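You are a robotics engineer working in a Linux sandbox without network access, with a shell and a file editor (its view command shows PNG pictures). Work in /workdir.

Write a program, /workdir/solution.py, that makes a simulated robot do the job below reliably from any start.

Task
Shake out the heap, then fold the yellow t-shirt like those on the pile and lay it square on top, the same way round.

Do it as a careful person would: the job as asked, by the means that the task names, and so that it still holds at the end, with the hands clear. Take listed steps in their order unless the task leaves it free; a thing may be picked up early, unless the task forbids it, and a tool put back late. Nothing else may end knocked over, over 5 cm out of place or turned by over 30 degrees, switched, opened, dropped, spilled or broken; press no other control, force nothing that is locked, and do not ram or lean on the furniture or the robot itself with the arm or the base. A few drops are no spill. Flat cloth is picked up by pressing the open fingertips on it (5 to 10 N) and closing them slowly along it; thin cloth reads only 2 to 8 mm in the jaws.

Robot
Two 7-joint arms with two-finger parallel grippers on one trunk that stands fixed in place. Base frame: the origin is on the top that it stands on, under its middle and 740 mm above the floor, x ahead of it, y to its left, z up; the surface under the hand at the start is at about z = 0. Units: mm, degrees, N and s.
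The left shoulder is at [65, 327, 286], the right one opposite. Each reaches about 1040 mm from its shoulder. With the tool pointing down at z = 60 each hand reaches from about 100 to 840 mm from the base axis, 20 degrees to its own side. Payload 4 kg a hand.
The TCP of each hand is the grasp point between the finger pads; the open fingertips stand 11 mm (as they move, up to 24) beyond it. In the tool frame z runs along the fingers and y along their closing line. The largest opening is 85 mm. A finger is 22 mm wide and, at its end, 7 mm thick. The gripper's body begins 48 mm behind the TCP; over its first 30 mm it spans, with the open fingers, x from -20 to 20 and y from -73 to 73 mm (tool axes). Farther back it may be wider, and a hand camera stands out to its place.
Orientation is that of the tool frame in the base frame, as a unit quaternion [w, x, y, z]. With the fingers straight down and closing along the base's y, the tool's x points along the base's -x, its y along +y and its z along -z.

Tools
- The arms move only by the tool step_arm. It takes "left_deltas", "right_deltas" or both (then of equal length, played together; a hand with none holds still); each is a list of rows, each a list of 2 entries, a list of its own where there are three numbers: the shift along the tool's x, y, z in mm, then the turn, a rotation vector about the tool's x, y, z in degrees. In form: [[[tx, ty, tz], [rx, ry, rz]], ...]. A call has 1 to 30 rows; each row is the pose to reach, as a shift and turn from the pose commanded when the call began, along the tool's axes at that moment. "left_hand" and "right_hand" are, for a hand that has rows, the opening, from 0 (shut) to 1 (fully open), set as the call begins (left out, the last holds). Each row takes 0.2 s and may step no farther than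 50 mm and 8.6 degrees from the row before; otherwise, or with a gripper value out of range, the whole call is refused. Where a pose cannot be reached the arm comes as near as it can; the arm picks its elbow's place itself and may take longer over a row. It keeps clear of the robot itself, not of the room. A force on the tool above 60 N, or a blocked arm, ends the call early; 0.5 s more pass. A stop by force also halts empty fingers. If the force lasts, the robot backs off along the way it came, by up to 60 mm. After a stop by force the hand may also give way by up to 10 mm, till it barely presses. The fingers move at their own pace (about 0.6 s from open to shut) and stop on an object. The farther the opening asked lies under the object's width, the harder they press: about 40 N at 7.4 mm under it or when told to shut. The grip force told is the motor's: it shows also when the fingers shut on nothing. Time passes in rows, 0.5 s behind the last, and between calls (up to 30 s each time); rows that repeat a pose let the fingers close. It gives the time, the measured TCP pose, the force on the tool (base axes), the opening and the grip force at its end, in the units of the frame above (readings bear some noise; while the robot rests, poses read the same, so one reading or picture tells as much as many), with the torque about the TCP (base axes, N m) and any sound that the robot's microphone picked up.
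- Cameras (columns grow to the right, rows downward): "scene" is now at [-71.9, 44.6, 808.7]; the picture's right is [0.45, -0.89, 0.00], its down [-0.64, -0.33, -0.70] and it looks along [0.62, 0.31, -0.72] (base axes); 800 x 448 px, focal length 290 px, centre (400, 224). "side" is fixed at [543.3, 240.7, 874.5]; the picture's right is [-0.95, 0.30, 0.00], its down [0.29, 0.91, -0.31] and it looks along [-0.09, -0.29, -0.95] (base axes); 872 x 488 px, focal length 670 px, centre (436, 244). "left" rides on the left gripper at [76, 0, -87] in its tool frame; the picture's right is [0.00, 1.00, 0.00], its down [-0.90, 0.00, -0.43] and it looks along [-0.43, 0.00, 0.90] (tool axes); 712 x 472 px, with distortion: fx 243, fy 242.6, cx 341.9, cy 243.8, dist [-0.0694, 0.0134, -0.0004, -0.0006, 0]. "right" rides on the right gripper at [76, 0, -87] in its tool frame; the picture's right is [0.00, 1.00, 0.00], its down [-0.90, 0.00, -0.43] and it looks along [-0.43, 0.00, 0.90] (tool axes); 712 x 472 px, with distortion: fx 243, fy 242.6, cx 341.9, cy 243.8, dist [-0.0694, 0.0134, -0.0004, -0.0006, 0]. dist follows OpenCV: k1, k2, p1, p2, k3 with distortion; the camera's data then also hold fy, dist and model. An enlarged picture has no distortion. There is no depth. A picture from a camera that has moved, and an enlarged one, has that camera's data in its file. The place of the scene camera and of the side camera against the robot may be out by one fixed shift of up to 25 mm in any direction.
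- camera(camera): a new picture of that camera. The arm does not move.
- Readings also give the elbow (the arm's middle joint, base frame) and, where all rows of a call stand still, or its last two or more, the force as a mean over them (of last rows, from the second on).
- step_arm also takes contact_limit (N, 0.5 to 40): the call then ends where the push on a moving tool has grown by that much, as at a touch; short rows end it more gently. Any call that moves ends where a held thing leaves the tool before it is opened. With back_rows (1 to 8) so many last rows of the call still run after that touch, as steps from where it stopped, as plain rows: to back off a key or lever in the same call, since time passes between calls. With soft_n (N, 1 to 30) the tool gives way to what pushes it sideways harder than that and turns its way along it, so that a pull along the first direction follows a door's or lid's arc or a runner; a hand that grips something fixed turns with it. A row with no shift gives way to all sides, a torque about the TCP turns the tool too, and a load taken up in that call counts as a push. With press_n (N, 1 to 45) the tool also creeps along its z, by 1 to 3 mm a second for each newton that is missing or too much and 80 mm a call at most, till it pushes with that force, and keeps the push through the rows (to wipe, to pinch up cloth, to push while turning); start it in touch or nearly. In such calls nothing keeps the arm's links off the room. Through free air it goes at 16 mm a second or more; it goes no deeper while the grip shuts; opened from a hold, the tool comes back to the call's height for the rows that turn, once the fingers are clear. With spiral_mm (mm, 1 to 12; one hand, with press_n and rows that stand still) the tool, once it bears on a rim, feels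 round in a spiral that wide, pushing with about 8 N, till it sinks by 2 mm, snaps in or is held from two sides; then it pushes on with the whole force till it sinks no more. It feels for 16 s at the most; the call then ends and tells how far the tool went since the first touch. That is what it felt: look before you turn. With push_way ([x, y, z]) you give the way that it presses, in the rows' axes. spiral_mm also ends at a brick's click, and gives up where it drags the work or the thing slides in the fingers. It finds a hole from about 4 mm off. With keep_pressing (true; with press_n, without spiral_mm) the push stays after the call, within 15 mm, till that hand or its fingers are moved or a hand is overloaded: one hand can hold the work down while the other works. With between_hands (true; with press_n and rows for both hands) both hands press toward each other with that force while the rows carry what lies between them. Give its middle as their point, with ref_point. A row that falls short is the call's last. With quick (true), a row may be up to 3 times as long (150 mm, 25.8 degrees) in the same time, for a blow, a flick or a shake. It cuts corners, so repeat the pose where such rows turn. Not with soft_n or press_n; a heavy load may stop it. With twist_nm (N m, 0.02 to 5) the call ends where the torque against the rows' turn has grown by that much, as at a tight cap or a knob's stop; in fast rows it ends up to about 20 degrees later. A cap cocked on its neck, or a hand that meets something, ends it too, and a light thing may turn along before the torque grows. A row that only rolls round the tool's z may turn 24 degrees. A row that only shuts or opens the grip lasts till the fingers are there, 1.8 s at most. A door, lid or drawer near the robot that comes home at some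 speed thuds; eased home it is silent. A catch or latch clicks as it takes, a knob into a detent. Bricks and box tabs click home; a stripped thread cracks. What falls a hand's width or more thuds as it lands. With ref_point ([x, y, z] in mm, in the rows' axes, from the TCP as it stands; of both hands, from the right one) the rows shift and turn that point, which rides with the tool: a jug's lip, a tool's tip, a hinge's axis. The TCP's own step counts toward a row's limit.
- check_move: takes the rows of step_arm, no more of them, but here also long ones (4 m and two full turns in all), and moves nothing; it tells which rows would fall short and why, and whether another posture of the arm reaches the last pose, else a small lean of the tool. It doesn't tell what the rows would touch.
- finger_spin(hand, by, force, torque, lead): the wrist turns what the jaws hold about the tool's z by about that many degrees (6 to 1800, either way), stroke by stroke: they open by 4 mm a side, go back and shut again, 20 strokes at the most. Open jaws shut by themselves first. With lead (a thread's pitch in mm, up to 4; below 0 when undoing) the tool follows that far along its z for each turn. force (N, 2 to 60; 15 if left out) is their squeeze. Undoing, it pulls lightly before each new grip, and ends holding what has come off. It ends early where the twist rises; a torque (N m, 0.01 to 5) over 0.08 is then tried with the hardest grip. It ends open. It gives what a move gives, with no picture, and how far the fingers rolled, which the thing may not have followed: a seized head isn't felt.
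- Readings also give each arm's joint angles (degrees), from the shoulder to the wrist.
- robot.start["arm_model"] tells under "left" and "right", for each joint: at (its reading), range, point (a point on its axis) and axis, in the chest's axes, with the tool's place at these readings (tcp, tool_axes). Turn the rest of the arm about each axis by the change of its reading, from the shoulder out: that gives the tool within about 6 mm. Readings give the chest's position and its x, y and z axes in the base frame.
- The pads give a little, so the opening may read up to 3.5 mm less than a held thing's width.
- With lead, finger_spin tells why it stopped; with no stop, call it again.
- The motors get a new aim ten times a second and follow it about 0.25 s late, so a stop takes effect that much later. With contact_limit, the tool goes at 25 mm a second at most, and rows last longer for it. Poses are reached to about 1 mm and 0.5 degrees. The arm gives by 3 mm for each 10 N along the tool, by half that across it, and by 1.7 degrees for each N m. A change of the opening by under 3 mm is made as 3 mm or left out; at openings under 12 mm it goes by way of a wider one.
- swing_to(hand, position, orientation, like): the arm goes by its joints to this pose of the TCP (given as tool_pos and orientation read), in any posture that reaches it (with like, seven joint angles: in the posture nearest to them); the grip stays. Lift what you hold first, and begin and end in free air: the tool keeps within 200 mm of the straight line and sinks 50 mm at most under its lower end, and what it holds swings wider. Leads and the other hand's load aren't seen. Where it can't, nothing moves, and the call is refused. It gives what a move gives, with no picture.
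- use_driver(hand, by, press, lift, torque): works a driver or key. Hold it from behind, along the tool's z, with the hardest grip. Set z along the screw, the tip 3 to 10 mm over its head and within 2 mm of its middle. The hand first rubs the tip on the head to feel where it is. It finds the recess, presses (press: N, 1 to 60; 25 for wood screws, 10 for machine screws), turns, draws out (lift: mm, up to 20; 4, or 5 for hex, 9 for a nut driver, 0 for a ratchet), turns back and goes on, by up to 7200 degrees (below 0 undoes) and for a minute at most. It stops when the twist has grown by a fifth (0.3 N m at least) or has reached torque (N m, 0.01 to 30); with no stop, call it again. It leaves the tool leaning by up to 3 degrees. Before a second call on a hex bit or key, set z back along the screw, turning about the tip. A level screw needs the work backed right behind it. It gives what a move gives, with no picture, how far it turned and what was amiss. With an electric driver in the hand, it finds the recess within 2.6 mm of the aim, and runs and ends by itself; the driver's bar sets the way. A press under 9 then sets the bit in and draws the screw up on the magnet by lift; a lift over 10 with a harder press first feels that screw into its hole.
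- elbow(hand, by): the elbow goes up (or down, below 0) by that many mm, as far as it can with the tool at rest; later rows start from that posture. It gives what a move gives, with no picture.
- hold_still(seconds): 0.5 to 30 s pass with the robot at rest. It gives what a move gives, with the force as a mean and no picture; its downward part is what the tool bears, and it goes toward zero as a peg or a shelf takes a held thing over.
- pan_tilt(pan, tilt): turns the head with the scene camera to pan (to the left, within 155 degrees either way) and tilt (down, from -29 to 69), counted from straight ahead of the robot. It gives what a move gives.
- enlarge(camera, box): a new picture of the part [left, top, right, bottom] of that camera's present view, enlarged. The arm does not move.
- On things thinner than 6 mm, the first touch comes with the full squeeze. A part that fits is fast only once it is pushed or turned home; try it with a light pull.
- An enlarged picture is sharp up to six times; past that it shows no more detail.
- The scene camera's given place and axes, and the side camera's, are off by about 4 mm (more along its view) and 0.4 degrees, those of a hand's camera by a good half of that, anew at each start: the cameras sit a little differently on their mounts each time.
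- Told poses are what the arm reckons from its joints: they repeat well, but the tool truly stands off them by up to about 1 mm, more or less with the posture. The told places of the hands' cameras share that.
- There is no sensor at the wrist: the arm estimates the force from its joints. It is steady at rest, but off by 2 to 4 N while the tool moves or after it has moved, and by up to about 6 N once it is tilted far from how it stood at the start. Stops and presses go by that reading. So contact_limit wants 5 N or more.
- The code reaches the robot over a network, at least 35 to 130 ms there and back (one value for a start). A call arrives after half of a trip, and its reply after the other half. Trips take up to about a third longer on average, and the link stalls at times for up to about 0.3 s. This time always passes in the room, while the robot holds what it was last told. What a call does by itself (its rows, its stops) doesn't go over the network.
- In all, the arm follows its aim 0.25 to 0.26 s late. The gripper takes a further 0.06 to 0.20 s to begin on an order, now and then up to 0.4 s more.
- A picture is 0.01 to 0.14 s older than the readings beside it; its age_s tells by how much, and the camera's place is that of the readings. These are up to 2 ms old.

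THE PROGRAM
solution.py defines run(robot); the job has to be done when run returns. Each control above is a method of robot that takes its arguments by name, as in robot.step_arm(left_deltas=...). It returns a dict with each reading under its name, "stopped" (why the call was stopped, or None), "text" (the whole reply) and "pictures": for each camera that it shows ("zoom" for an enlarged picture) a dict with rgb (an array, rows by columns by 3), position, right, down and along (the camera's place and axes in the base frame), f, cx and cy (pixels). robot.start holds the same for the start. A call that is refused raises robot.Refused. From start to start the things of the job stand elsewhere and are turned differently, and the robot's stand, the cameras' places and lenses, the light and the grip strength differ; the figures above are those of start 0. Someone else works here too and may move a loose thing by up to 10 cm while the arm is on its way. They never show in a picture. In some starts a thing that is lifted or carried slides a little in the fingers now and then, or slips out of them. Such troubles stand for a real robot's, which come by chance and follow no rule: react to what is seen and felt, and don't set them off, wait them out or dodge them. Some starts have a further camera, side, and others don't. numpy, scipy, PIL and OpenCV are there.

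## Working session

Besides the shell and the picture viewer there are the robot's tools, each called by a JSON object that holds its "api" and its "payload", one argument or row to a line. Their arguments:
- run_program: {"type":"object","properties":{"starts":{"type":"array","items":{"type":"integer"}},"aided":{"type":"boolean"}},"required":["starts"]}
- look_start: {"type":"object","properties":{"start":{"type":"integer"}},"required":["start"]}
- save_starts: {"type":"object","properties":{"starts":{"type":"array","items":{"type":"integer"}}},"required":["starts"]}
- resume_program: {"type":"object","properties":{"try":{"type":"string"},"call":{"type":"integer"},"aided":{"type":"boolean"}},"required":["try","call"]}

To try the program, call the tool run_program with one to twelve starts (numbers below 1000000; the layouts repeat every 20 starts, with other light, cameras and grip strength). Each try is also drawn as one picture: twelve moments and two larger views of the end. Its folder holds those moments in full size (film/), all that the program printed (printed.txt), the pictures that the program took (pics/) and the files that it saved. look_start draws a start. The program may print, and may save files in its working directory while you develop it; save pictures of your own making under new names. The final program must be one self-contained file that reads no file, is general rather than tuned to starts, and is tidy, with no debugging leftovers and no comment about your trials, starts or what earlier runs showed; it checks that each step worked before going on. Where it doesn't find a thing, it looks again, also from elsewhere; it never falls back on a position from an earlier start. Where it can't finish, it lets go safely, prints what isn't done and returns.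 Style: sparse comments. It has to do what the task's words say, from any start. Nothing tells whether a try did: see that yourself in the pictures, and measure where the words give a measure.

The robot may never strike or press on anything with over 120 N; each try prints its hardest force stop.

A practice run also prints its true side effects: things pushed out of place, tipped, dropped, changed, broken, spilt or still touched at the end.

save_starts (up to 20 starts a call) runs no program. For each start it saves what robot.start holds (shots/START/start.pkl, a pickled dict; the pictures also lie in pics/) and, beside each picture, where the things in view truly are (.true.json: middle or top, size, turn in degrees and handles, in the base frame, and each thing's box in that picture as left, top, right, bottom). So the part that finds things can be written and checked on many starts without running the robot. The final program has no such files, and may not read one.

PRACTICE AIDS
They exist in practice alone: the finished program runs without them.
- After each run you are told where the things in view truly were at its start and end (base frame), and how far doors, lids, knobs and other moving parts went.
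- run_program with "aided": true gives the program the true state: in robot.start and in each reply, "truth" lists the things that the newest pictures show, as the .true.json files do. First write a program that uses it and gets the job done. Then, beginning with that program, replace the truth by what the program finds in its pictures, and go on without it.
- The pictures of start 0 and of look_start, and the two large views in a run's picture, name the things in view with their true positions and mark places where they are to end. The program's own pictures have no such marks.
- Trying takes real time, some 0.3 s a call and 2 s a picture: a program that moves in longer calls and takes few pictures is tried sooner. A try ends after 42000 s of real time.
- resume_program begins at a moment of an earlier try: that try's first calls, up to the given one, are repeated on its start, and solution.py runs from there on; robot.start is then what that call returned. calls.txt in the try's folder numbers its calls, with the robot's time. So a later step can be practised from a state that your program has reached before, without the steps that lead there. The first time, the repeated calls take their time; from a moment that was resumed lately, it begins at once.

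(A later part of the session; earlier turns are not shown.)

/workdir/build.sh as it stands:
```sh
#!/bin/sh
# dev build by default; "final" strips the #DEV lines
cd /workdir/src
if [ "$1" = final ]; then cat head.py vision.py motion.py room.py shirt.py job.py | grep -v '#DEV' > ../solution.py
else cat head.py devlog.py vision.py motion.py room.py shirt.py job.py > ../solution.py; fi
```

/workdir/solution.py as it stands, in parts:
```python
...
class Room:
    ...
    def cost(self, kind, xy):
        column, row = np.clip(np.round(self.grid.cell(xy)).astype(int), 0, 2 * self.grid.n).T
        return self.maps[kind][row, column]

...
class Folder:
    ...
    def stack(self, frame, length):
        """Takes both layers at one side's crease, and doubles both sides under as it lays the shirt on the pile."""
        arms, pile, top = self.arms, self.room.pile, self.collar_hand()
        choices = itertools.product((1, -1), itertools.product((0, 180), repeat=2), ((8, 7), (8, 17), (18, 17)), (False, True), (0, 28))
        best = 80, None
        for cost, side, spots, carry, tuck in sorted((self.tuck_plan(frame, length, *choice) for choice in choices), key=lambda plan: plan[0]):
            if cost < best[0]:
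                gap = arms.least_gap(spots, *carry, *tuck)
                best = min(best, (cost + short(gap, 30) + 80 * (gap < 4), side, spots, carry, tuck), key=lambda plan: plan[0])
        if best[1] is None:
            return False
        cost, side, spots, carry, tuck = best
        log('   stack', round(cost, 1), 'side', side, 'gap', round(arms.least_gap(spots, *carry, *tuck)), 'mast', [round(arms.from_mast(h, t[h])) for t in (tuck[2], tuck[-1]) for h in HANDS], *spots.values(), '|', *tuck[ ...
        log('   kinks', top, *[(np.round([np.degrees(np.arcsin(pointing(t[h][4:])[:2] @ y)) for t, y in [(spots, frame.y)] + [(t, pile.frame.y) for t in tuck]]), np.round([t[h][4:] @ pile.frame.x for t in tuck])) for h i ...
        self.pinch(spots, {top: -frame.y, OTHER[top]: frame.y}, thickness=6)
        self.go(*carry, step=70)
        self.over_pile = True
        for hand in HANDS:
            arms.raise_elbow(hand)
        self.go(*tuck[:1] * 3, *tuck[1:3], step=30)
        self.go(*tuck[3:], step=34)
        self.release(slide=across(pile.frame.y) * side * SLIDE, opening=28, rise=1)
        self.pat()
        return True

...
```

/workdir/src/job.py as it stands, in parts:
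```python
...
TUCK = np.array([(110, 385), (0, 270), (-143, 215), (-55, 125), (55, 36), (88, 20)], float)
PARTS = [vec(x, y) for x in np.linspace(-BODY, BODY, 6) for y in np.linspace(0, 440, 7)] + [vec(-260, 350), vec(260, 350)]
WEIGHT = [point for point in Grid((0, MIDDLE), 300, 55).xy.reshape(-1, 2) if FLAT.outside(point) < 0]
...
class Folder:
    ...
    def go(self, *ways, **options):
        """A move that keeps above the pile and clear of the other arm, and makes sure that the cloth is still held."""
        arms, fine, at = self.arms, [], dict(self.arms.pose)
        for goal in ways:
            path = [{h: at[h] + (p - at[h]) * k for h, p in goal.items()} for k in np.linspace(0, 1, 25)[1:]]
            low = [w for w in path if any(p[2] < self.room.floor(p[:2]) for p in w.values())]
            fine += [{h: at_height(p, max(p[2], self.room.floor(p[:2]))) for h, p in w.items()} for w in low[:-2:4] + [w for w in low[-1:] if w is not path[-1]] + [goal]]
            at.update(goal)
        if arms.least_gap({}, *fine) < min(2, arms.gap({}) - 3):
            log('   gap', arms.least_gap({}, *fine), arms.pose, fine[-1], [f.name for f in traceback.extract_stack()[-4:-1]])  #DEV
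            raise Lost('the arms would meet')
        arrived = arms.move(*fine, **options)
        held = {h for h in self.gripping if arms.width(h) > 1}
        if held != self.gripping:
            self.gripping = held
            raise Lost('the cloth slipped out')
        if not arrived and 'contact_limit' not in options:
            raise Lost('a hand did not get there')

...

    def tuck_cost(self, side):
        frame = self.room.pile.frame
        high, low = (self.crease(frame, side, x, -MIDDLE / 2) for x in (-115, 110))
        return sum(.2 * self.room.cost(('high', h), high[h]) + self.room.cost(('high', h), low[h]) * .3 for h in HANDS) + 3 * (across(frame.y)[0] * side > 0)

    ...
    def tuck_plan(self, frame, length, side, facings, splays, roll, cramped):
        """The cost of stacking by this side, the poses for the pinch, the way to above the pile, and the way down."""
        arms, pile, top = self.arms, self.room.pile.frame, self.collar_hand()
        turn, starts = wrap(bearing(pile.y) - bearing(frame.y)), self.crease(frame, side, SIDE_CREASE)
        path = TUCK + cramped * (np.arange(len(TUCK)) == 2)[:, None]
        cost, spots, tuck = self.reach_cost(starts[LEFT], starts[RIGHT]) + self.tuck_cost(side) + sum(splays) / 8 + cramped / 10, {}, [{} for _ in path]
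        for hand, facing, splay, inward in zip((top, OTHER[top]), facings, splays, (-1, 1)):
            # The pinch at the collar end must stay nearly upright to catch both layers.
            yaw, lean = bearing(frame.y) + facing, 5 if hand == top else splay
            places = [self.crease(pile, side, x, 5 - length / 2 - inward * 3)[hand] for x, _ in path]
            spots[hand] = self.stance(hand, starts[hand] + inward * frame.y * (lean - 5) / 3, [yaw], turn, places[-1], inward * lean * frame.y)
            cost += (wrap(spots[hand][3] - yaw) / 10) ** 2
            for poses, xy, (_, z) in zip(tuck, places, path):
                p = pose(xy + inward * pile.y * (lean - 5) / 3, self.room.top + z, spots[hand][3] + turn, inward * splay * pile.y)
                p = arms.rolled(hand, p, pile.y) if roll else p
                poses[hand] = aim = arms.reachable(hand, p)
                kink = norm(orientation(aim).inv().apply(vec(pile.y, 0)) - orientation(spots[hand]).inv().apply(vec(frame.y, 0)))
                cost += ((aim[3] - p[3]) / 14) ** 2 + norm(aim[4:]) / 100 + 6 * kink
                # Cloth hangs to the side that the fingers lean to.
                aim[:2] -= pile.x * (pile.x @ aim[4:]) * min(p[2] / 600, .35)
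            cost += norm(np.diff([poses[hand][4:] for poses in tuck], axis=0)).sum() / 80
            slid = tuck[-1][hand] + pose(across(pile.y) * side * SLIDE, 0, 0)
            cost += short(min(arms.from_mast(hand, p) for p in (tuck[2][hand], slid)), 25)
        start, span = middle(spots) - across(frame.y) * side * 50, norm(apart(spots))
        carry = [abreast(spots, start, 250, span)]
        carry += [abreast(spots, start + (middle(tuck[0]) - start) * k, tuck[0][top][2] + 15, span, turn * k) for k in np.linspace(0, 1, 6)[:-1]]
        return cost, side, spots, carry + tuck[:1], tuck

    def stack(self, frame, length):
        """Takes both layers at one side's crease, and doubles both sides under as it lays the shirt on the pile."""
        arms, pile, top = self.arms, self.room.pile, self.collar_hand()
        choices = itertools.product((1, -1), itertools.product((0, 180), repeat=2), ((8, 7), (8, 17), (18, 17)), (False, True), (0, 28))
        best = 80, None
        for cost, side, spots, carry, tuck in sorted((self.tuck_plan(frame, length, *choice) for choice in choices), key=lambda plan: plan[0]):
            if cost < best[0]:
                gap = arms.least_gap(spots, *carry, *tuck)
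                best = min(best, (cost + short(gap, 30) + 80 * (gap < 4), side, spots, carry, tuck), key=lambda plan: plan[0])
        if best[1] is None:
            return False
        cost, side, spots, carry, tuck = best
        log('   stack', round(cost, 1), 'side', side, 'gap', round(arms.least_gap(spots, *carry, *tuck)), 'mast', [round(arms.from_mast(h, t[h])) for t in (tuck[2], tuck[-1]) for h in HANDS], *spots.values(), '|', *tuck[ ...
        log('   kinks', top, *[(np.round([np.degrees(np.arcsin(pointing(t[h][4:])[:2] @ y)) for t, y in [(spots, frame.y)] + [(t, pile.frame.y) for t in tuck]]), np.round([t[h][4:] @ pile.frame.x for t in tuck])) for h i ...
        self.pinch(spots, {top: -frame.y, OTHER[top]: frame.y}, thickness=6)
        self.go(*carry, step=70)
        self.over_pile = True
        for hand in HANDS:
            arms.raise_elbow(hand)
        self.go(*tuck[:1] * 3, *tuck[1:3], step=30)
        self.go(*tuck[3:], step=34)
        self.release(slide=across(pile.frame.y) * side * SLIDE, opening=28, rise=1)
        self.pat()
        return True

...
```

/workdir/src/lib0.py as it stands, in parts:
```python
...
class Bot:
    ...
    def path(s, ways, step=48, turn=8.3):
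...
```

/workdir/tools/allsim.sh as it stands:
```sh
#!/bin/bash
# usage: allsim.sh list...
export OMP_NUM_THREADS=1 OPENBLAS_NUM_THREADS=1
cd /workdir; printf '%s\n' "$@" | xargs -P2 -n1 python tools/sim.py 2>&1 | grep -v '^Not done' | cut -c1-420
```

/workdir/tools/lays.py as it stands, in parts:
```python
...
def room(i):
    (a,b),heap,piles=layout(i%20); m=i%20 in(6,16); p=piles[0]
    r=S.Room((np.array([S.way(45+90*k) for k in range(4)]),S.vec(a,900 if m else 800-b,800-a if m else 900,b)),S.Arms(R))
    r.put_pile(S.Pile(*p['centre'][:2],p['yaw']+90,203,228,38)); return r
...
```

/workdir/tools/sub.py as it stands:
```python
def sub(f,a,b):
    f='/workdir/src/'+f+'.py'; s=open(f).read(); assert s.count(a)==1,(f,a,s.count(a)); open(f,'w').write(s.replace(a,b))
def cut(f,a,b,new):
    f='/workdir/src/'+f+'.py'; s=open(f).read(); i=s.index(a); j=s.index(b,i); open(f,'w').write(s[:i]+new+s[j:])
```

```bash
cd /workdir; python - <<'E'
import sys; sys.path.insert(0,'tools')
from sub import *
sub('job',"for k in np.linspace(0, 1, 25)[1:]]","for k in np.linspace(0, 1, 25)[1:-1]]")
sub('job',"for w in low[:-2:4] + [w for w in low[-1:] if w is not path[-1]] + [goal]]","for w in low[:-1:4] + low[-1:] + [goal]]")
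E
./build.sh; tools/allsim.sh $(seq 0 19); for i in $(seq 0 19); do echo -n "$i "; grep -E "   stack|kinks" /tmp/m$i/log.txt | sed 's/array//g; s/\.,/,/g; s/  */ /g' | cut -c1-260 | sed 's/\] \[.*|.*//' | tr '\n' ' '; echo; done
```

```text
1 DONE t 193 cpu 11 gap 55 sw 51 [] []
0 DONE t 195 cpu 11 gap 55 sw 140 [] [(190, '\nleft fast 23'), (193, '\nleft fast 20')]
2 DONE t 195 cpu 12 gap 64 sw 77 [] [(192, '\nleft fast 21')]
3 DONE t 194 cpu 12 gap 34 sw 70 [] [(25, '\nright fast 19'), (68, '\nright fast 19')]
5 DONE t 196 cpu 12 gap 30 sw 156 [] [(31, '\nright fast 25'), (191, '\nleft fast 26')]
4 DONE t 195 cpu 13 gap 37 sw 122 [] [(31, '\nright fast 23'), (175, '\nleft fast 18'), (185, '\nrow 3 close: arms 315 mast -16'), (187, '\nrow 0 close: arms 284 mast -27'), (188, '\nrow 0 close: arms 278 mast -25'), (188, '\nrow 0 close: arms 296 mast -24'), (190, '\nrow 0 close: arms 326 mast -14')]
6 DONE t 203 cpu 12 gap 34 sw 120 [] [(29, '\nright fast 42'), (30, '\nright fast 33')]
7 DONE t 191 cpu 12 gap 54 sw 57 [] [(25, '\nright fast 21')]
9 DONE t 196 cpu 12 gap 53 sw 63 [] [(25, '\nright fast 21')]
8 DONE t 341 cpu 18 gap 25 sw 126 [] [(31, '\nright fast 19'), (150, '\nleft fast 20'), (186, '\nleft fast 18'), (238, '\nrow 0 close: arms 262 mast -8'), (318, '\nleft fast 26'), (326, '\nrow 1 close: arms 319 mast -4'), (331, '\nrow 2 close: arms 337 mast -13'), (336, '\nrow 1 close: arms 242 mast -2'), (339, '\nleft fast 30')]
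10 DONE t 203 cpu 12 gap 55 sw 74 [] [(31, '\nright fast 31')]
11 DONE t 198 cpu 13 gap 66 sw 77 [] [(25, '\nright fast 21'), (63, '\nright fast 18'), (69, '\nright fast 19'), (169, '\nright fast 20')]
12 DONE t 197 cpu 13 gap 23 sw 133 [] []
13 DONE t 254 cpu 15 gap 68 sw 64 [] [(25, '\nright fast 19')]
14 DONE t 195 cpu 13 gap 29 sw 75 [] [(31, '\nright fast 19')]
15 DONE t 196 cpu 11 gap 54 sw 64 [] []
16 DONE t 291 cpu 16 gap 54 sw 156 [] [(102, '\nleft fast 20'), (114, '\nright fast 21'), (125, '\nright fast 20'), (128, '\nright fast 18'), (186, '\nleft fast 20'), (198, '\nright fast 26')]
17 DONE t 255 cpu 16 gap 33 sw 64 [] [(31, '\nright fast 18')]
18 DONE t 196 cpu 13 gap 69 sw 71 [] [(31, '\nright fast 28'), (69, '\nright fast 18')]
19 DONE t 359 cpu 20 gap 25 sw 67 [] []
0  stack 9.2 side 1 gap 34 mast [236, 160, 236, 158  kinks left (([-5, -8, -8, -8, -8, -8, -8.]), ([ -0, -0, -0, -0, -23, -32.])) (([7, 7, 7, 7, 7, 7, 7.]), ([15, 20, 39, 19, -0, -0.])) z 215.0 
1  stack 8.6 side 1 gap 34 mast [236, 151, 236, 150  kinks left (([-5, -8, -8, -8, -8, -8, -8.]), ([ -0, -0, -0, -0, -8, -16.])) (([7, 7, 7, 7, 7, 7, 7.]), ([20, 25, 45, 25, 3, -0.])) z 215.0 
2  stack 15.1 side 1 gap 43 mast [236, 111, 236, 114  kinks left (([-5, -8, -8, -8, -8, -8, -8.]), ([-0, -0, -0, -0, -0, -0.])) (([17, 17, 17, 17, 17, 17, 17.]), ([36, 42, 69, 43, 19, 14.])) z 215.0 
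3  stack 13.3 side 1 gap 25 mast [236, 116, 236, 102  kinks left (([-5, -5, -8, -8, -8, -8, -8.]), ([ 6, -0, -0, -0, -9, -17.])) (([7, 7, 7, 7, 7, 7, 7.]), ([16, 15, 31, 10, -0, -0.])) z 215.0 
4  stack 41.0 side -1 gap 29 mast [57, 24, 236, 164  kinks left (([-5, -8, -8, -8, 5, -8, -8.]), ([ -0, -0, -0, -1, -22, -17.])) (([6, 7, 7, 7, 7, 7, 7.]), ([-0, -0, -0, -0, -0, -0.])) z 215.00000000000003 
5  stack 16.4 side -1 gap 22 mast [44, 103, 236, 180  kinks left (([-5, -8, -8, -8, -8, -8, -8.]), ([ -0, -0, -0, 24, -33, -26.])) (([7, 7, 7, 7, 7, 7, 7.]), ([ 6, -0, -0, -0, -0, -0.])) z 215.0 
6  stack 7.0 side 1 gap 34 mast [228, 236, 228, 236  kinks left (([-5, -8, -8, -8, -8, -8, -8.]), ([13, 18, 36, 17, -0, -0.])) (([7, 7, 7, 7, 7, 7, 7.]), ([-0, -0, -0, -0, -0, -0.])) z 215.0 
7  stack 19.9 side 1 gap 32 mast [235, 134, 235, 125  kinks left (([-5, -8, -8, -8, -8, -8, -8.]), ([ 0, 0, 0, 0, -17, -25.])) (([7, 7, 7, 7, 7, 7, 7.]), ([10, 12, 30, 10, 0, 0.])) z 215.00000000000003 
8  stack 19.6 side -1 gap 14 mast [63, 126, 236, 181  kinks left (([-5, -8, -8, -8, -8, -8, -8.]), ([ -0, -0, -0, 30, -36, -29.])) (([17, 17, 17, 17, 17, 17, 17.]), ([11, -0, -0, -0, -0, -0.])) z 215.0 
9  stack 11.1 side 1 gap 34 mast [236, 102, 236, 105  kinks left (([-5, -8, -8, -8, -8, -8, -8.]), ([-0, -0, -0, -0, -0, -0.])) (([7, 7, 7, 7, 7, 7, 7.]), ([33, 37, 59, 37, 14, 8.])) z 215.0 
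10  stack 6.2 side 1 gap 34 mast [236, 154, 236, 139  kinks left (([-5, -8, -8, -8, -8, -8, -8.]), ([-0, -0, -0, -0, -0, -6.])) (([7, 7, 7, 7, 7, 7, 7.]), ([14, 13, 29, 9, -0, -0.])) z 215.0 
11  stack 10.3 side 1 gap 45 mast [236, 129, 236, 114  kinks left (([-10, -8, -8, -8, -8, -8, -8.]), ([ 2, 0, 0, 0, 0, -6.])) (([17, 17, 17, 17, 17, 17, 17.]), ([14, 14, 30, 10, 0, 0.])) z 215.0 
12  stack 7.7 side 1 gap 34 mast [236, 181, 236, 156  kinks left (([-5, -8, -8, -8, -8, -8, -8.]), ([ -0, -0, -0, -0, -15, -23.])) (([7, 7, 7, 7, 7, 7, 7.]), ([-0, -0, 13, -0, -0, -0.])) z 215.0 
13  stack 10.2 side 1 gap 47 mast [236, 153, 236, 117  kinks left (([-5, -8, -8, -8, -8, -8, -8.]), ([ 4, -0, -0, -0, -2, -9.])) (([17, 17, 17, 17, 17, 17, 17.]), ([ 4, -0, 17, -0, -0, -0.])) z 215.0 
14  stack 27.2 side -1 gap 19 mast [33, 169, 236, 192  kinks left (([-5, -8, -8, -8, -8, 17, -8.]), ([ -0, -0, -0, 8, -2, -40.])) (([17, 17, 17, 17, 17, 17, 17.]), ([ 7, -0, -0, -0, -0, -0.])) z 243.00000000000003 
15  stack 14.6 side 1 gap 32 mast [235, 164, 235, 152  kinks left (([-5, -8, -8, -8, -8, -8, -8.]), ([ 1, 0, 0, 0, -22, -31.])) (([7, 7, 7, 7, 7, 7, 7.]), ([ 3, 2, 21, 0, 0, 0.])) z 215.00000000000003 
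16  stack 12.1 side -1 gap 32 mast [221, 222, 210, 236  kinks left (([-5, -8, -8, -8, -8, -8, -8.]), ([31, 3, 0, 0, 0, 3.])) (([7, 7, 7, 7, 7, 7, 7.]), ([0, 0, 0, 0, 0, 0.])) z 215.0 
17  stack 16.8 side -1 gap 23 mast [26, 170, 236, 175  kinks left (([-5, -8, -8, -8, -8, -8, -8.]), ([ -0, -0, -0, 10, -44, -36.])) (([7, 7, 7, 7, 7, 7, 7.]), ([11, -0, -0, -0, -0, -0.])) z 215.0 
18  stack 10.1 side 1 gap 48 mast [236, 143, 236, 141  kinks left (([-12, -8, -8, -8, -8, -8, -8.]), ([ 0, 0, 0, 0, -5, -13.])) (([7, 7, 7, 7, 7, 7, 7.]), ([23, 28, 49, 28, 6, 0.])) z 215.0 
19  stack 18.6 side -1 gap 46 mast [228, 89, 236, 100  kinks left (([-5, -8, -8, -8, -8, -8, -8.]), ([3, 0, 0, 0, 0, 0.])) (([17, 17, 17, 17, 17, 17, 17.]), ([63, 35, 8, 16, 31, 37.])) z 215.0 
```

```bash
cd /workdir; grep -E "^  #[0-9]+ t=1(7[0-9]|8[0-9]|9[0-9])" /tmp/m4/log.txt | cut -c1-230; echo; grep -E "stack/pat|stacked|stack/release" runs/018_start244/log.txt runs/018_start248/log.txt | cut -c20-250
```

```text
  #116 t=171.7 advance/stack 16 L[ 26. 170. 280.] F[0. 0. 0.] w4.0 q[ -4. -54. -28. 129. -29.  96.  54.] R[ 84.  -6. 280.] F[0. 0. 0.] w4.0 q[  81.   -0.   -1.  112.   -4.   61. -127.]  
  #117 t=175.4 advance/stack 14 L[254. 245.  84.] F[0. 0. 0.] w4.0 q[-138.  -33. -122.  137.  -47.   54.  125.] R[303.  65.  84.] F[0. 0. 0.] w4.0 q[ 57.  34.   4. 106. -13.  37. -90.]  NOTE ['left fast 18']
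  #118 t=176.1 stack/release 1 L[254. 245.  84.] F[0. 0. 0.] w28.0 q[-138.  -33. -122.  137.  -47.   54.  125.] R[303.  65.  84.] F[0. 0. 0.] w28.0 q[ 57.  34.   4. 106. -13.  37. -90.]  
  #119 t=177.4 stack/release 4 L[267. 302. 175.] F[0. 0. 0.] w28.0 q[-136.  -21. -109.  127.  -27.   68.  115.] R[347.  27. 176.] F[0. 0. 0.] w28.0 q[ 51.  26.   5. 100. -11.  52. -86.]  
  #120 t=179.7 stack/pat 9 R[ 432. -503.  354.] F[0. 0. 0.] w28.0 q[-4. 14. 28. 83. -6. 85.  7.]  
  #121 t=182.0 stack/pat 9 L[137.  28. 145.] F[0. 0. 0.] w30.000000000000004 q[ -56.  -29. -109.  123.  -36.   52.   40.]  
  #122 t=183.3 stack/pat 4 L[137.  28.  79.] F[0. 0. 0.] w30.000000000000004 q[ -66.  -36. -120.  128.  -48.   43.   51.]  
  #123 t=184.2 stack/pat 2 L[137.  28. 145.] F[0. 0. 0.] w30.000000000000004 q[ -56.  -29. -110.  123.  -35.   52.   40.]  
  #124 t=185.9 stack/pat 6 L[293.  79. 145.] F[0. 0. 0.] w30.000000000000004 q[-82. -45. -94. 118. -50.  68.  -8.]  NOTE ['row 3 close: arms 315 mast -16']
  #125 t=187.2 stack/pat 4 L[293.  79.  79.] F[0. 0. 0.] w30.000000000000004 q[ -88.  -51. -103.  123.  -60.   61.   -1.]  NOTE ['row 0 close: arms 284 mast -27']
  #126 t=188.1 stack/pat 2 L[293.  79. 145.] F[0. 0. 0.] w30.000000000000004 q[-82. -45. -95. 118. -49.  67.  -8.]  NOTE ['row 0 close: arms 278 mast -25']
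  #127 t=188.8 stacked/view_pile 1 R[ 432. -503.  354.] F[0. 0. 0.] w28.0 q[-4. 14. 28. 83. -6. 85.  7.]  NOTE ['row 0 close: arms 296 mast -24']
  #128 t=190.9 stacked/view_pile 7 L[ 85.  93. 364.] F[0. 0. 0.] w85.0 q[  3. -24. -49. 105. -19.  90.  35.]  NOTE ['row 0 close: arms 326 mast -14']
  #130 t=192.4 stacked/view_pile 5 L[247. 200. 363.] F[0. 0. 0.] w85.0 q[-13. -25. -24. 113. -15.  79.  26.]  
  #132 t=194.5 withdraw 8 L[432. 503. 354.] F[0. 0. 0.] w85.0 q[-31.  14.  -8.  82.   2.  84.  -2.]  
  #133 t=195.4 withdraw 2 R[ 432. -503.  354.] F[0. 0. 0.] w28.0 q[-4. 14. 28. 83. -6. 85.  7.]  

og.txt:  #129 t=213.5 stack/release 1 L[258. 226.  83.] F[ 1. -2. -1.] w28.1 q[  7.  21. -17. 138.   1.  28.  50.] R[300.  53.  83.] F[-1.  2. -2.] w28.5 q[  47.   34.   -9.  109.   -2.   33. -128.]  
og.txt:  #130 t=215.0 stack/release 4 L[272. 285. 175.] F[ 1. -1. -1.] w28.1 q[ -9.   6. -17. 130.  -2.  52.  68.] R[342.  10. 174.] F[-0.  2. -3.] w28.5 q[  37.   24.  -11.  104.   -3.   48. -120.]  
og.txt:  #131 t=217.9 stack/pat 12 R[ 433. -504.  353.] F[-0.  2. -1.] w28.5 q[-20.  14.   6.  82.  -2.  85.   2.]  
og.txt:  #132 t=220.3 stack/pat 7 L[130.  27. 143.] F[ 0. -2. -1.] w30.8 q[ 56.  17. -26. 124.  11.  41. -14.]  
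og.txt:  #133 t=221.6 stack/pat 4 L[132.  27.  78.] F[0. 0. 2.] w31.2 q[ 61.  26. -20. 129.  19.  28. -21.]  
og.txt:  #134 t=222.6 stack/pat 2 L[130.  27. 143.] F[ 0.  1. -1.] w30.8 q[ 55.  17. -26. 124.  12.  41. -14.]  
og.txt:  #135 t=225.2 stack/pat 6 L[289.  68. 144.] F[-0. -1. -1.] w30.8 q[ 48.  19.  -1. 119.   0.  42. -64.]  
og.txt:  #136 t=226.6 stack/pat 4 L[289.  70.  77.] F[ 0. -0.  0.] w30.8 q[ 48.  27.  -0. 123.   1.  30. -65.]  
og.txt:  #137 t=228.3 stack/pat 2 L[289.  69. 144.] F[ 0. -0. -1.] w30.8 q[ 48.  19.  -1. 119.   0.  42. -64.]  
og.txt:  #138 t=229.0 stacked/view_pile 1 R[ 432. -503.  354.] F[-1.  2. -2.] w28.5 q[-20.  13.   6.  82.  -1.  84.   2.]  
og.txt:  #139 t=231.0 stacked/view_pile 7 L[ 84.  96. 364.] F[ 1. -1. -2.] w85.0 q[ 58. -13. -19. 106.  -4.  84.   9.]  
og.txt:  #141 t=232.6 stacked/view_pile 5 L[248. 192. 363.] F[ 2. -0. -0.] w85.0 q[ 40. -20.   3. 113.   1.  76.  -2.]  
og.txt:  #201 t=347.5 stack/release 1 L[228. 329.  79.] F[-1. -0. -2.] w28.3 q[-60.  36. -28. 138. -12.  37.  89.] R[350. 185.  83.] F[ 0.  0. -1.] w28.1 q[ 48.  49.  -6.  77. -16.  53. -88.]  
og.txt:  #202 t=349.7 stack/release 4 L[214. 390. 171.] F[-2.  0. -2.] w28.3 q[-71.  21. -28. 127.  -9.  65.  94.] R[408. 168. 172.] F[2. 2. 0.] w28.1 q[ 42.  46.  -7.  64. -14.  69. -88.]  
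og.txt:  #203 t=352.3 stack/pat 10 R[ 430. -505.  354.] F[ 1.  1. -1.] w28.1 q[-18.  14.  11.  82.  -3.  85.   3.]  
og.txt:  #204 t=356.1 stack/pat 11 L[214.  82. 144.] F[-1.  2. -0.] w28.3 q[ 17.  20. -51. 127.  24.  43.  51.]  
og.txt:  #205 t=358.4 stack/pat 5 L[214.  80.  79.] F[-0. -0.  2.] w28.3 q[ 28.  29. -40. 132.  37.  31.  39.]  
og.txt:  #206 t=359.4 stack/pat 2 L[214.  81. 143.] F[-2. -1. -1.] w28.3 q[ 16.  20. -52. 127.  24.  42.  52.]  
og.txt:  #207 t=363.0 stack/pat 15 L[331. 197. 144.] F[-2. -1. -1.] w28.3 q[ 22.  14.  -4. 126.   1.  40. -72.]  
og.txt:  #208 t=364.6 stack/pat 5 L[331. 196.  78.] F[-2. -1.  2.] w28.3 q[ 24.  24.  -3. 131.   3.  25. -74.]  
og.txt:  #209 t=365.6 stack/pat 2 L[331. 196. 145.] F[ 1.  0. -1.] w28.3 q[ 23.  14.  -4. 126.   2.  40. -72.]  
og.txt:  #210 t=366.4 stacked/view_pile 1 R[ 432. -502.  354.] F[1. 2. 0.] w28.1 q[-17.  13.  11.  83.  -2.  84.   3.]  
og.txt:  #211 t=368.6 stacked/view_pile 8 L[141. 103. 364.] F[ 0.  0. -1.] w85.1 q[ 41. -10. -23. 104.  -4.  85.   7.]  
og.txt:  #213 t=370.9 stacked/view_pile 6 L[285. 278. 364.] F[-1. -0.  0.] w85.1 q[ 18. -14.   4. 108.   1.  82.  -2.]  
```

```bash
cd /workdir; python - <<'E'
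import sys; sys.path.insert(0,'tools')
from sub import *
sub('job',"axis=0)).sum() / 80\n","axis=0)).sum() / 80 + .2 * self.room.cost(('high', hand), places[2])\n")
sub('job',"        best = 80, None\n","        best = 100, None\n")
sub('job',"+ 80 * (gap < 4)","+ 100 * (gap < 4)")
E
./build.sh; tools/allsim.sh 4 5 8 14 17 2 9 19; for i in 4 5 8 14 17 2 9 19; do echo -n "$i "; grep -E "   stack|kinks" /tmp/m$i/log.txt | sed 's/array//g; s/\.,/,/g; s/  */ /g' | cut -c1-260 | sed 's/\] \[.*|.*//' | tr '\n' ' '; echo; done; grep -c "experiment" solution.py; cp -r src old/src_020
```

```text
5 DONE t 194 cpu 17 gap 33 sw 99 [] [(31, '\nright fast 25'), (192, '\nleft fast 19')]
4 DONE t 195 cpu 18 gap 37 sw 124 [] [(31, '\nright fast 23'), (175, '\nleft fast 20'), (185, '\nrow 3 close: arms 319 mast -3'), (186, '\nrow 0 close: arms 292 mast -16'), (187, '\nrow 0 close: arms 287 mast -15'), (188, '\nrow 0 close: arms 303 mast -18'), (190, '\nrow 0 close: arms 331 mast -1\nleft fast 18')]
14 DONE t 199 cpu 17 gap 34 sw 82 [] [(31, '\nright fast 19')]
8 DONE t 338 cpu 25 gap 21 sw 150 [] [(31, '\nright fast 19'), (150, '\nleft fast 20'), (186, '\nleft fast 18'), (238, '\nrow 0 close: arms 262 mast -8'), (334, '\nleft fast 26')]
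17 DONE t 253 cpu 20 gap 34 sw 102 [] [(31, '\nright fast 18'), (252, '\nleft fast 22')]
2 DONE t 195 cpu 15 gap 64 sw 77 [] [(192, '\nleft fast 21')]
9 DONE t 196 cpu 15 gap 53 sw 63 [] [(25, '\nright fast 21')]
19 DONE t 359 cpu 24 gap 25 sw 67 [] []
4  stack 67.8 side -1 gap 29 mast [80, 43, 236, 164  kinks left (([-5, -8, -8, -8, 5, -8, -8.]), ([ -0, -0, -0, -1, -22, -17.])) (([6, 7, 7, 7, 7, 7, 7.]), ([-0, -0, -0, -0, -0, -0.])) z 243.00000000000003 
5  stack 17.8 side 1 gap 26 mast [228, 202, 47, 83  kinks left (([-5, -8, -8, -8, -0, 15, 12.]), ([-0, -0, -0, -3, 6, 10.])) (([17, 17, 17, 17, 17, 17, 17.]), ([0, 0, 0, 0, 0, 0.])) z 215.0 
8  stack 22.4 side 1 gap 11 mast [188, 183, 51, 101  kinks left (([-5, -8, -8, -8, 4, 21, 15.]), ([ 0, 0, 0, -7, 11, 15.])) (([17, 17, 17, 17, 17, 17, 17.]), ([-0, -0, -0, -0, -0, -0.])) z 215.0 
14  stack 30.3 side 1 gap 21 mast [230, 176, 15, 110  kinks left (([-5, -8, -8, -8, 3, 7, 3.]), ([-0, -0, -0, -1, 10, 10.])) (([4, 7, 7, 7, 7, 7, 7.]), ([0, 0, 0, 0, 0, 0.])) z 215.00000000000003 
17  stack 17.7 side 1 gap 21 mast [221, 176, 28, 133  kinks left (([-5, -8, -8, -8, 2, 8, 4.]), ([ 0, 0, 0, -1, 9, 9.])) (([7, 7, 7, 7, 7, 7, 7.]), ([-0, -0, -0, -0, -0, -0.])) z 215.0 
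2  stack 20.4 side 1 gap 43 mast [236, 111, 236, 114  kinks left (([-5, -8, -8, -8, -8, -8, -8.]), ([-0, -0, -0, -0, -0, -0.])) (([17, 17, 17, 17, 17, 17, 17.]), ([36, 42, 69, 43, 19, 14.])) z 215.0 
9  stack 14.9 side 1 gap 34 mast [236, 102, 236, 105  kinks left (([-5, -8, -8, -8, -8, -8, -8.]), ([-0, -0, -0, -0, -0, -0.])) (([7, 7, 7, 7, 7, 7, 7.]), ([33, 37, 59, 37, 14, 8.])) z 215.0 
19  stack 22.4 side -1 gap 46 mast [228, 89, 236, 100  kinks left (([-5, -8, -8, -8, -8, -8, -8.]), ([3, 0, 0, 0, 0, 0.])) (([17, 17, 17, 17, 17, 17, 17.]), ([63, 35, 8, 16, 31, 37.])) z 215.0 
0
```

```bash
cd /workdir; python - <<'E'
import sys; sys.path.insert(0,'tools')
from sub import *
sub('job'," / 80 + .2 * self.room.cost(('high', hand), places[2])\n"," / 80\n")
sub('job',"    def tuck_cost(self, side):","    def tuck_cost(self, side, far=TUCK[2, 0] + CRAMPED):")
sub('job',"for x in (-115, 110))","for x in (far, 110))")
sub('job',"self.tuck_cost(side) + sum(splays) / 8 + cramped / 10, {}, [{} for _ in path]","self.tuck_cost(side, path[2, 0]) + sum(splays) / 8 + cramped / 20, {}, [{} for _ in path]")
sub('job',"(False, True), (0, 28))","(False, True), (0, CRAMPED))")
sub('job',"+ 6 * kink","+ kink * (6 if z > 100 else 14)")
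sub('job',"PARTS = [","CRAMPED = 28.0  # where room is short, the farthest point lies this much nearer and higher\nPARTS = [")
E
./build.sh; tools/allsim.sh 4 5 8 14 17 2 9 19; for i in 4 5 8 14 17 2 9 19; do echo -n "$i "; grep -E "   stack|kinks" /tmp/m$i/log.txt | sed 's/array//g; s/\.,/,/g; s/  */ /g' | cut -c1-260 | sed 's/\] \[.*|.*//' | tr '\n' ' '; echo; done; grep -E "halve " /tmp/m19/log.txt; rm -r old/src_020; cp -r src old/src_020
```

```text
5 DONE t 196 cpu 15 gap 30 sw 156 [] [(31, '\nright fast 25'), (191, '\nleft fast 26')]
4 DONE t 195 cpu 16 gap 37 sw 124 [] [(31, '\nright fast 23'), (175, '\nleft fast 20'), (185, '\nrow 3 close: arms 319 mast -3'), (186, '\nrow 0 close: arms 292 mast -16'), (187, '\nrow 0 close: arms 287 mast -15'), (188, '\nrow 0 close: arms 303 mast -18'), (190, '\nrow 0 close: arms 331 mast -1\nleft fast 18')]
14 DONE t 195 cpu 15 gap 29 sw 75 [] [(31, '\nright fast 19')]
8 DONE t 340 cpu 22 gap 25 sw 126 [] [(31, '\nright fast 19'), (150, '\nleft fast 20'), (186, '\nleft fast 18'), (238, '\nrow 0 close: arms 262 mast -8'), (318, '\nleft fast 26'), (326, '\nrow 1 close: arms 319 mast -3'), (330, '\nrow 2 close: arms 337 mast -12'), (335, '\nrow 1 close: arms 243 mast -2'), (339, '\nleft fast 33')]
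17 DONE t 254 cpu 18 gap 33 sw 64 [] [(31, '\nright fast 18')]
2 DONE t 195 cpu 14 gap 64 sw 77 [] [(192, '\nleft fast 21')]
9 DONE t 196 cpu 14 gap 53 sw 63 [] [(25, '\nright fast 21')]
19 DONE t 359 cpu 23 gap 25 sw 67 [] []
4  stack 43.6 side -1 gap 29 mast [80, 43, 236, 164  kinks left (([-5, -8, -8, -8, 5, -8, -8.]), ([ -0, -0, -0, -1, -22, -17.])) (([6, 7, 7, 7, 7, 7, 7.]), ([-0, -0, -0, -0, -0, -0.])) z 243.00000000000003 
5  stack 18.6 side -1 gap 22 mast [67, 121, 236, 180  kinks left (([-5, -8, -8, -8, -8, -8, -8.]), ([ -0, -0, -0, 24, -33, -26.])) (([7, 7, 7, 7, 7, 7, 7.]), ([ 6, -0, -0, -0, -0, -0.])) z 243.0 
8  stack 21.9 side -1 gap 14 mast [88, 146, 236, 181  kinks left (([-5, -8, -8, -8, -8, -8, -8.]), ([ -0, -0, -0, 30, -36, -29.])) (([17, 17, 17, 17, 17, 17, 17.]), ([11, -0, -0, -0, -0, -0.])) z 243.0 
14  stack 29.3 side -1 gap 19 mast [33, 169, 236, 192  kinks left (([-5, -8, -8, -8, -8, 17, -8.]), ([ -0, -0, -0, 8, -2, -40.])) (([17, 17, 17, 17, 17, 17, 17.]), ([ 7, -0, -0, -0, -0, -0.])) z 243.00000000000003 
17  stack 19.0 side -1 gap 23 mast [52, 184, 236, 175  kinks left (([-5, -8, -8, -8, -8, -8, -8.]), ([ -0, -0, -0, 10, -44, -36.])) (([7, 7, 7, 7, 7, 7, 7.]), ([11, -0, -0, -0, -0, -0.])) z 243.0 
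2  stack 16.7 side 1 gap 43 mast [236, 111, 236, 114  kinks left (([-5, -8, -8, -8, -8, -8, -8.]), ([-0, -0, -0, -0, -0, -0.])) (([17, 17, 17, 17, 17, 17, 17.]), ([36, 42, 69, 43, 19, 14.])) z 215.0 
9  stack 12.7 side 1 gap 34 mast [236, 102, 236, 105  kinks left (([-5, -8, -8, -8, -8, -8, -8.]), ([-0, -0, -0, -0, -0, -0.])) (([7, 7, 7, 7, 7, 7, 7.]), ([33, 37, 59, 37, 14, 8.])) z 215.0 
19  stack 20.7 side -1 gap 46 mast [236, 85, 236, 100  kinks left (([-5, -8, -8, -8, -8, -8, -8.]), ([3, 0, 0, 0, 0, 0.])) (([17, 17, 17, 17, 17, 17, 17.]), ([63, 35, 15, 16, 31, 37.])) z 243.0 
   halve 0.1 11.0 12.3
```

{"api": "run_program", "payload": {
  "starts": [302,309,319,311,303,307,312,313,315,304,308,314]
}}

```text
start 302: the program ran to its end; ended at 315 s after 191 calls; force stops 0; side effects: none; picture: runs/020_start302/film.png
truly, at the start (base frame, mm): yellow t-shirt middle [638.0, 301.0, 35.0], its own corners (two of the hem, then the upper outer ends) [[707.0, 343.0, 2.0], [654.0, 284.0, 1.0], [568.0, 373.0, 1.0], [729.0, 275.0, 3.0]], the middle of its top edge [532.0, 291.0, 2.0], 17% lying open; folded yellow t-shirt middle [350.0, 575.0, 31.0], turned 35.0 degrees; folded yellow t-shirt middle [354.0, 580.0, 10.0], turned 33.0 degrees
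truly, at the end (base frame, mm): yellow t-shirt middle [355.0, 568.0, 54.0], its own corners (two of the hem, then the upper outer ends) [[269.0, 637.0, 43.0], [330.0, 657.0, 43.0], [304.0, 573.0, 42.0], [373.0, 618.0, 52.0]], the middle of its top edge [285.0, 675.0, 42.0], 28% lying open; folded yellow t-shirt middle [350.0, 575.0, 31.0], turned 35.0 degrees; folded yellow t-shirt middle [354.0, 580.0, 10.0], turned 33.0 degrees

start 309: the program ran to its end; ended at 240 s after 144 calls; force stops 0; side effects: none; picture: runs/020_start309/film.png
truly, at the start (base frame, mm): yellow t-shirt middle [518.0, 326.0, 35.0], its own corners (two of the hem, then the upper outer ends) [[581.0, 378.0, 2.0], [537.0, 313.0, 1.0], [440.0, 389.0, 1.0], [612.0, 314.0, 3.0]], the middle of its top edge [415.0, 303.0, 2.0], 17% lying open; folded yellow t-shirt middle [315.0, 524.0, 31.0], turned 40.0 degrees; folded yellow t-shirt middle [317.0, 527.0, 10.0], turned 39.0 degrees
truly, at the end (base frame, mm): yellow t-shirt middle [320.0, 515.0, 53.0], its own corners (two of the hem, then the upper outer ends) [[247.0, 577.0, 43.0], [290.0, 613.0, 43.0], [280.0, 502.0, 42.0], [319.0, 560.0, 50.0]], the middle of its top edge [245.0, 626.0, 49.0], 29% lying open; folded yellow t-shirt middle [315.0, 524.0, 31.0], turned 40.0 degrees; folded yellow t-shirt middle [317.0, 527.0, 10.0], turned 39.0 degrees

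start 319: the program ran to its end; ended at 463 s after 265 calls; force stops 0; side effects: none; picture: runs/020_start319/film.png
truly, at the start (base frame, mm): yellow t-shirt middle [554.0, 319.0, 35.0], its own corners (two of the hem, then the upper outer ends) [[594.0, 389.0, 2.0], [576.0, 313.0, 1.0], [458.0, 348.0, 1.0], [646.0, 341.0, 3.0]], the middle of its top edge [466.0, 259.0, 2.0], 17% lying open; folded yellow t-shirt middle [286.0, 562.0, 31.0], turned 33.0 degrees; folded yellow t-shirt middle [290.0, 566.0, 10.0], turned 31.0 degrees
truly, at the end (base frame, mm): yellow t-shirt middle [425.0, 346.0, 13.0], its own corners (two of the hem, then the upper outer ends) [[384.0, 102.0, 2.0], [452.0, 206.0, 2.0], [432.0, 544.0, 33.0], [427.0, 215.0, 1.0]], the middle of its top edge [453.0, 487.0, 2.0], 40% lying open; folded yellow t-shirt middle [286.0, 561.0, 31.0], turned 33.0 degrees; folded yellow t-shirt middle [289.0, 565.0, 10.0], turned 31.0 degrees
Not done: the shirt is not folded and stacked

start 311: the program ran to its end; ended at 246 s after 145 calls; force stops 0; side effects: none; picture: runs/020_start311/film.png
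truly, at the start (base frame, mm): yellow t-shirt middle [532.0, 274.0, 35.0], its own corners (two of the hem, then the upper outer ends) [[599.0, 320.0, 2.0], [550.0, 258.0, 1.0], [459.0, 342.0, 1.0], [625.0, 253.0, 3.0]], the middle of its top edge [427.0, 259.0, 2.0], 17% lying open; folded yellow t-shirt middle [283.0, 461.0, 31.0], turned 24.0 degrees; folded yellow t-shirt middle [281.0, 460.0, 10.0], turned 22.0 degrees
truly, at the end (base frame, mm): yellow t-shirt middle [286.0, 446.0, 54.0], its own corners (two of the hem, then the upper outer ends) [[214.0, 531.0, 43.0], [263.0, 526.0, 52.0], [240.0, 458.0, 42.0], [296.0, 481.0, 59.0]], the middle of its top edge [233.0, 568.0, 42.0], 29% lying open; folded yellow t-shirt middle [283.0, 461.0, 31.0], turned 24.0 degrees; folded yellow t-shirt middle [281.0, 460.0, 10.0], turned 22.0 degrees

start 303: the program ran to its end; ended at 253 s after 142 calls; force stops 0; side effects: none; picture: runs/020_start303/film.png
truly, at the start (base frame, mm): yellow t-shirt middle [537.0, 203.0, 35.0], its own corners (two of the hem, then the upper outer ends) [[590.0, 264.0, 2.0], [558.0, 193.0, 1.0], [449.0, 251.0, 1.0], [632.0, 206.0, 3.0]], the middle of its top edge [439.0, 162.0, 2.0], 17% lying open; folded yellow t-shirt middle [267.0, 421.0, 31.0], turned 27.0 degrees; folded yellow t-shirt middle [267.0, 422.0, 10.0], turned 25.0 degrees
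truly, at the end (base frame, mm): yellow t-shirt middle [271.0, 414.0, 52.0], its own corners (two of the hem, then the upper outer ends) [[201.0, 501.0, 43.0], [248.0, 526.0, 43.0], [239.0, 410.0, 42.0], [296.0, 464.0, 51.0]], the middle of its top edge [216.0, 526.0, 49.0], 29% lying open; folded yellow t-shirt middle [267.0, 421.0, 31.0], turned 27.0 degrees; folded yellow t-shirt middle [267.0, 422.0, 10.0], turned 25.0 degrees

start 307: the program ran to its end; ended at 245 s after 143 calls; force stops 0; side effects: none; picture: runs/020_start307/film.png
truly, at the start (base frame, mm): yellow t-shirt middle [527.0, 268.0, 35.0], its own corners (two of the hem, then the upper outer ends) [[580.0, 330.0, 2.0], [548.0, 258.0, 1.0], [439.0, 315.0, 1.0], [622.0, 272.0, 3.0]], the middle of its top edge [430.0, 226.0, 2.0], 17% lying open; folded yellow t-shirt middle [282.0, 391.0, 31.0], turned 37.0 degrees; folded yellow t-shirt middle [286.0, 395.0, 10.0], turned 35.0 degrees
truly, at the end (base frame, mm): yellow t-shirt middle [276.0, 387.0, 52.0], its own corners (two of the hem, then the upper outer ends) [[178.0, 466.0, 40.0], [234.0, 464.0, 43.0], [224.0, 388.0, 42.0], [296.0, 421.0, 50.0]], the middle of its top edge [208.0, 496.0, 43.0], 29% lying open; folded yellow t-shirt middle [282.0, 391.0, 31.0], turned 37.0 degrees; folded yellow t-shirt middle [286.0, 395.0, 10.0], turned 35.0 degrees

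start 312: the program ran to its end; ended at 306 s after 181 calls; force stops 0; side effects: none; picture: runs/020_start312/film.png
truly, at the start (base frame, mm): yellow t-shirt middle [566.0, 163.0, 35.0], its own corners (two of the hem, then the upper outer ends) [[623.0, 221.0, 2.0], [586.0, 152.0, 1.0], [481.0, 217.0, 1.0], [661.0, 160.0, 3.0]], the middle of its top edge [466.0, 129.0, 2.0], 17% lying open; folded yellow t-shirt middle [331.0, 280.0, 31.0], turned 25.0 degrees; folded yellow t-shirt middle [330.0, 279.0, 10.0], turned 23.0 degrees
truly, at the end (base frame, mm): yellow t-shirt middle [329.0, 270.0, 52.0], its own corners (two of the hem, then the upper outer ends) [[247.0, 359.0, 43.0], [300.0, 366.0, 45.0], [289.0, 283.0, 42.0], [334.0, 302.0, 50.0]], the middle of its top edge [280.0, 390.0, 52.0], 30% lying open; folded yellow t-shirt middle [331.0, 280.0, 31.0], turned 25.0 degrees; folded yellow t-shirt middle [330.0, 279.0, 10.0], turned 23.0 degrees

start 313: the program ran to its end; ended at 266 s after 150 calls; force stops 0; side effects: none; picture: runs/020_start313/film.png
truly, at the start (base frame, mm): yellow t-shirt middle [557.0, 192.0, 35.0], its own corners (two of the hem, then the upper outer ends) [[615.0, 248.0, 2.0], [577.0, 180.0, 1.0], [473.0, 246.0, 1.0], [652.0, 187.0, 3.0]], the middle of its top edge [456.0, 159.0, 2.0], 17% lying open; folded yellow t-shirt middle [296.0, 412.0, 31.0], turned 15.0 degrees; folded yellow t-shirt middle [292.0, 410.0, 10.0], turned 14.0 degrees
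truly, at the end (base frame, mm): yellow t-shirt middle [295.0, 409.0, 52.0], its own corners (two of the hem, then the upper outer ends) [[236.0, 519.0, 43.0], [302.0, 516.0, 43.0], [260.0, 428.0, 42.0], [294.0, 431.0, 59.0]], the middle of its top edge [259.0, 531.0, 57.0], 30% lying open; folded yellow t-shirt middle [296.0, 412.0, 31.0], turned 15.0 degrees; folded yellow t-shirt middle [292.0, 410.0, 10.0], turned 14.0 degrees

start 315: the program ran to its end; ended at 252 s after 145 calls; force stops 0; side effects: none; picture: runs/020_start315/film.png
truly, at the start (base frame, mm): yellow t-shirt middle [580.0, 90.0, 35.0], its own corners (two of the hem, then the upper outer ends) [[627.0, 155.0, 2.0], [602.0, 81.0, 1.0], [488.0, 129.0, 1.0], [674.0, 102.0, 3.0]], the middle of its top edge [486.0, 39.0, 2.0], 18% lying open; folded yellow t-shirt middle [308.0, 315.0, 31.0], turned 37.0 degrees; folded yellow t-shirt middle [312.0, 319.0, 10.0], turned 35.0 degrees
truly, at the end (base frame, mm): yellow t-shirt middle [305.0, 309.0, 52.0], its own corners (two of the hem, then the upper outer ends) [[263.0, 378.0, 43.0], [314.0, 452.0, 42.0], [272.0, 319.0, 43.0], [321.0, 376.0, 48.0]], the middle of its top edge [222.0, 411.0, 37.0], 30% lying open; folded yellow t-shirt middle [308.0, 315.0, 31.0], turned 37.0 degrees; folded yellow t-shirt middle [312.0, 319.0, 10.0], turned 35.0 degrees

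start 304: the program ran to its end; ended at 369 s after 236 calls; force stops 0; side effects: none; picture: runs/020_start304/film.png
truly, at the start (base frame, mm): yellow t-shirt middle [469.0, -51.0, 35.0], its own corners (two of the hem, then the upper outer ends) [[503.0, 22.0, 2.0], [491.0, -56.0, 1.0], [371.0, -30.0, 1.0], [559.0, -22.0, 3.0]], the middle of its top edge [386.0, -118.0, 2.0], 18% lying open; folded yellow t-shirt middle [188.0, 134.0, 31.0], turned 18.0 degrees; folded yellow t-shirt middle [183.0, 131.0, 10.0], turned 16.0 degrees
truly, at the end (base frame, mm): yellow t-shirt middle [182.0, 108.0, 54.0], its own corners (two of the hem, then the upper outer ends) [[146.0, 190.0, 43.0], [157.0, 208.0, 43.0], [174.0, 151.0, 49.0], [216.0, 125.0, 42.0]], the middle of its top edge [151.0, 228.0, 46.0], 30% lying open

start 308: the program ran to its end; ended at 245 s after 144 calls; force stops 0; side effects: none; picture: runs/020_start308/film.png
truly, at the start (base frame, mm): yellow t-shirt middle [480.0, -55.0, 35.0], its own corners (two of the hem, then the upper outer ends) [[528.0, 10.0, 2.0], [502.0, -64.0, 1.0], [389.0, -15.0, 1.0], [575.0, -45.0, 3.0]], the middle of its top edge [386.0, -104.0, 2.0], 17% lying open; folded yellow t-shirt middle [214.0, 202.0, 31.0], turned 47.0 degrees; folded yellow t-shirt middle [211.0, 201.0, 10.0], turned 46.0 degrees
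truly, at the end (base frame, mm): yellow t-shirt middle [213.0, 194.0, 54.0], its own corners (two of the hem, then the upper outer ends) [[67.0, 224.0, 45.0], [134.0, 245.0, 48.0], [143.0, 184.0, 42.0], [207.0, 201.0, 64.0]], the middle of its top edge [133.0, 281.0, 48.0], 28% lying open

start 314: the program ran to its end; ended at 242 s after 144 calls; force stops 0; side effects: none; picture: runs/020_start314/film.png
truly, at the start (base frame, mm): yellow t-shirt middle [468.0, -64.0, 35.0], its own corners (two of the hem, then the upper outer ends) [[533.0, -17.0, 2.0], [486.0, -79.0, 1.0], [393.0, 2.0, 1.0], [561.0, -83.0, 3.0]], the middle of its top edge [363.0, -82.0, 2.0], 17% lying open; folded yellow t-shirt middle [215.0, 146.0, 31.0], turned 51.0 degrees; folded yellow t-shirt middle [208.0, 144.0, 10.0], turned 50.0 degrees
truly, at the end (base frame, mm): yellow t-shirt middle [224.0, 141.0, 52.0], its own corners (two of the hem, then the upper outer ends) [[161.0, 189.0, 45.0], [179.0, 243.0, 43.0], [216.0, 128.0, 50.0], [212.0, 210.0, 42.0]], the middle of its top edge [127.0, 231.0, 41.0], 30% lying open
```

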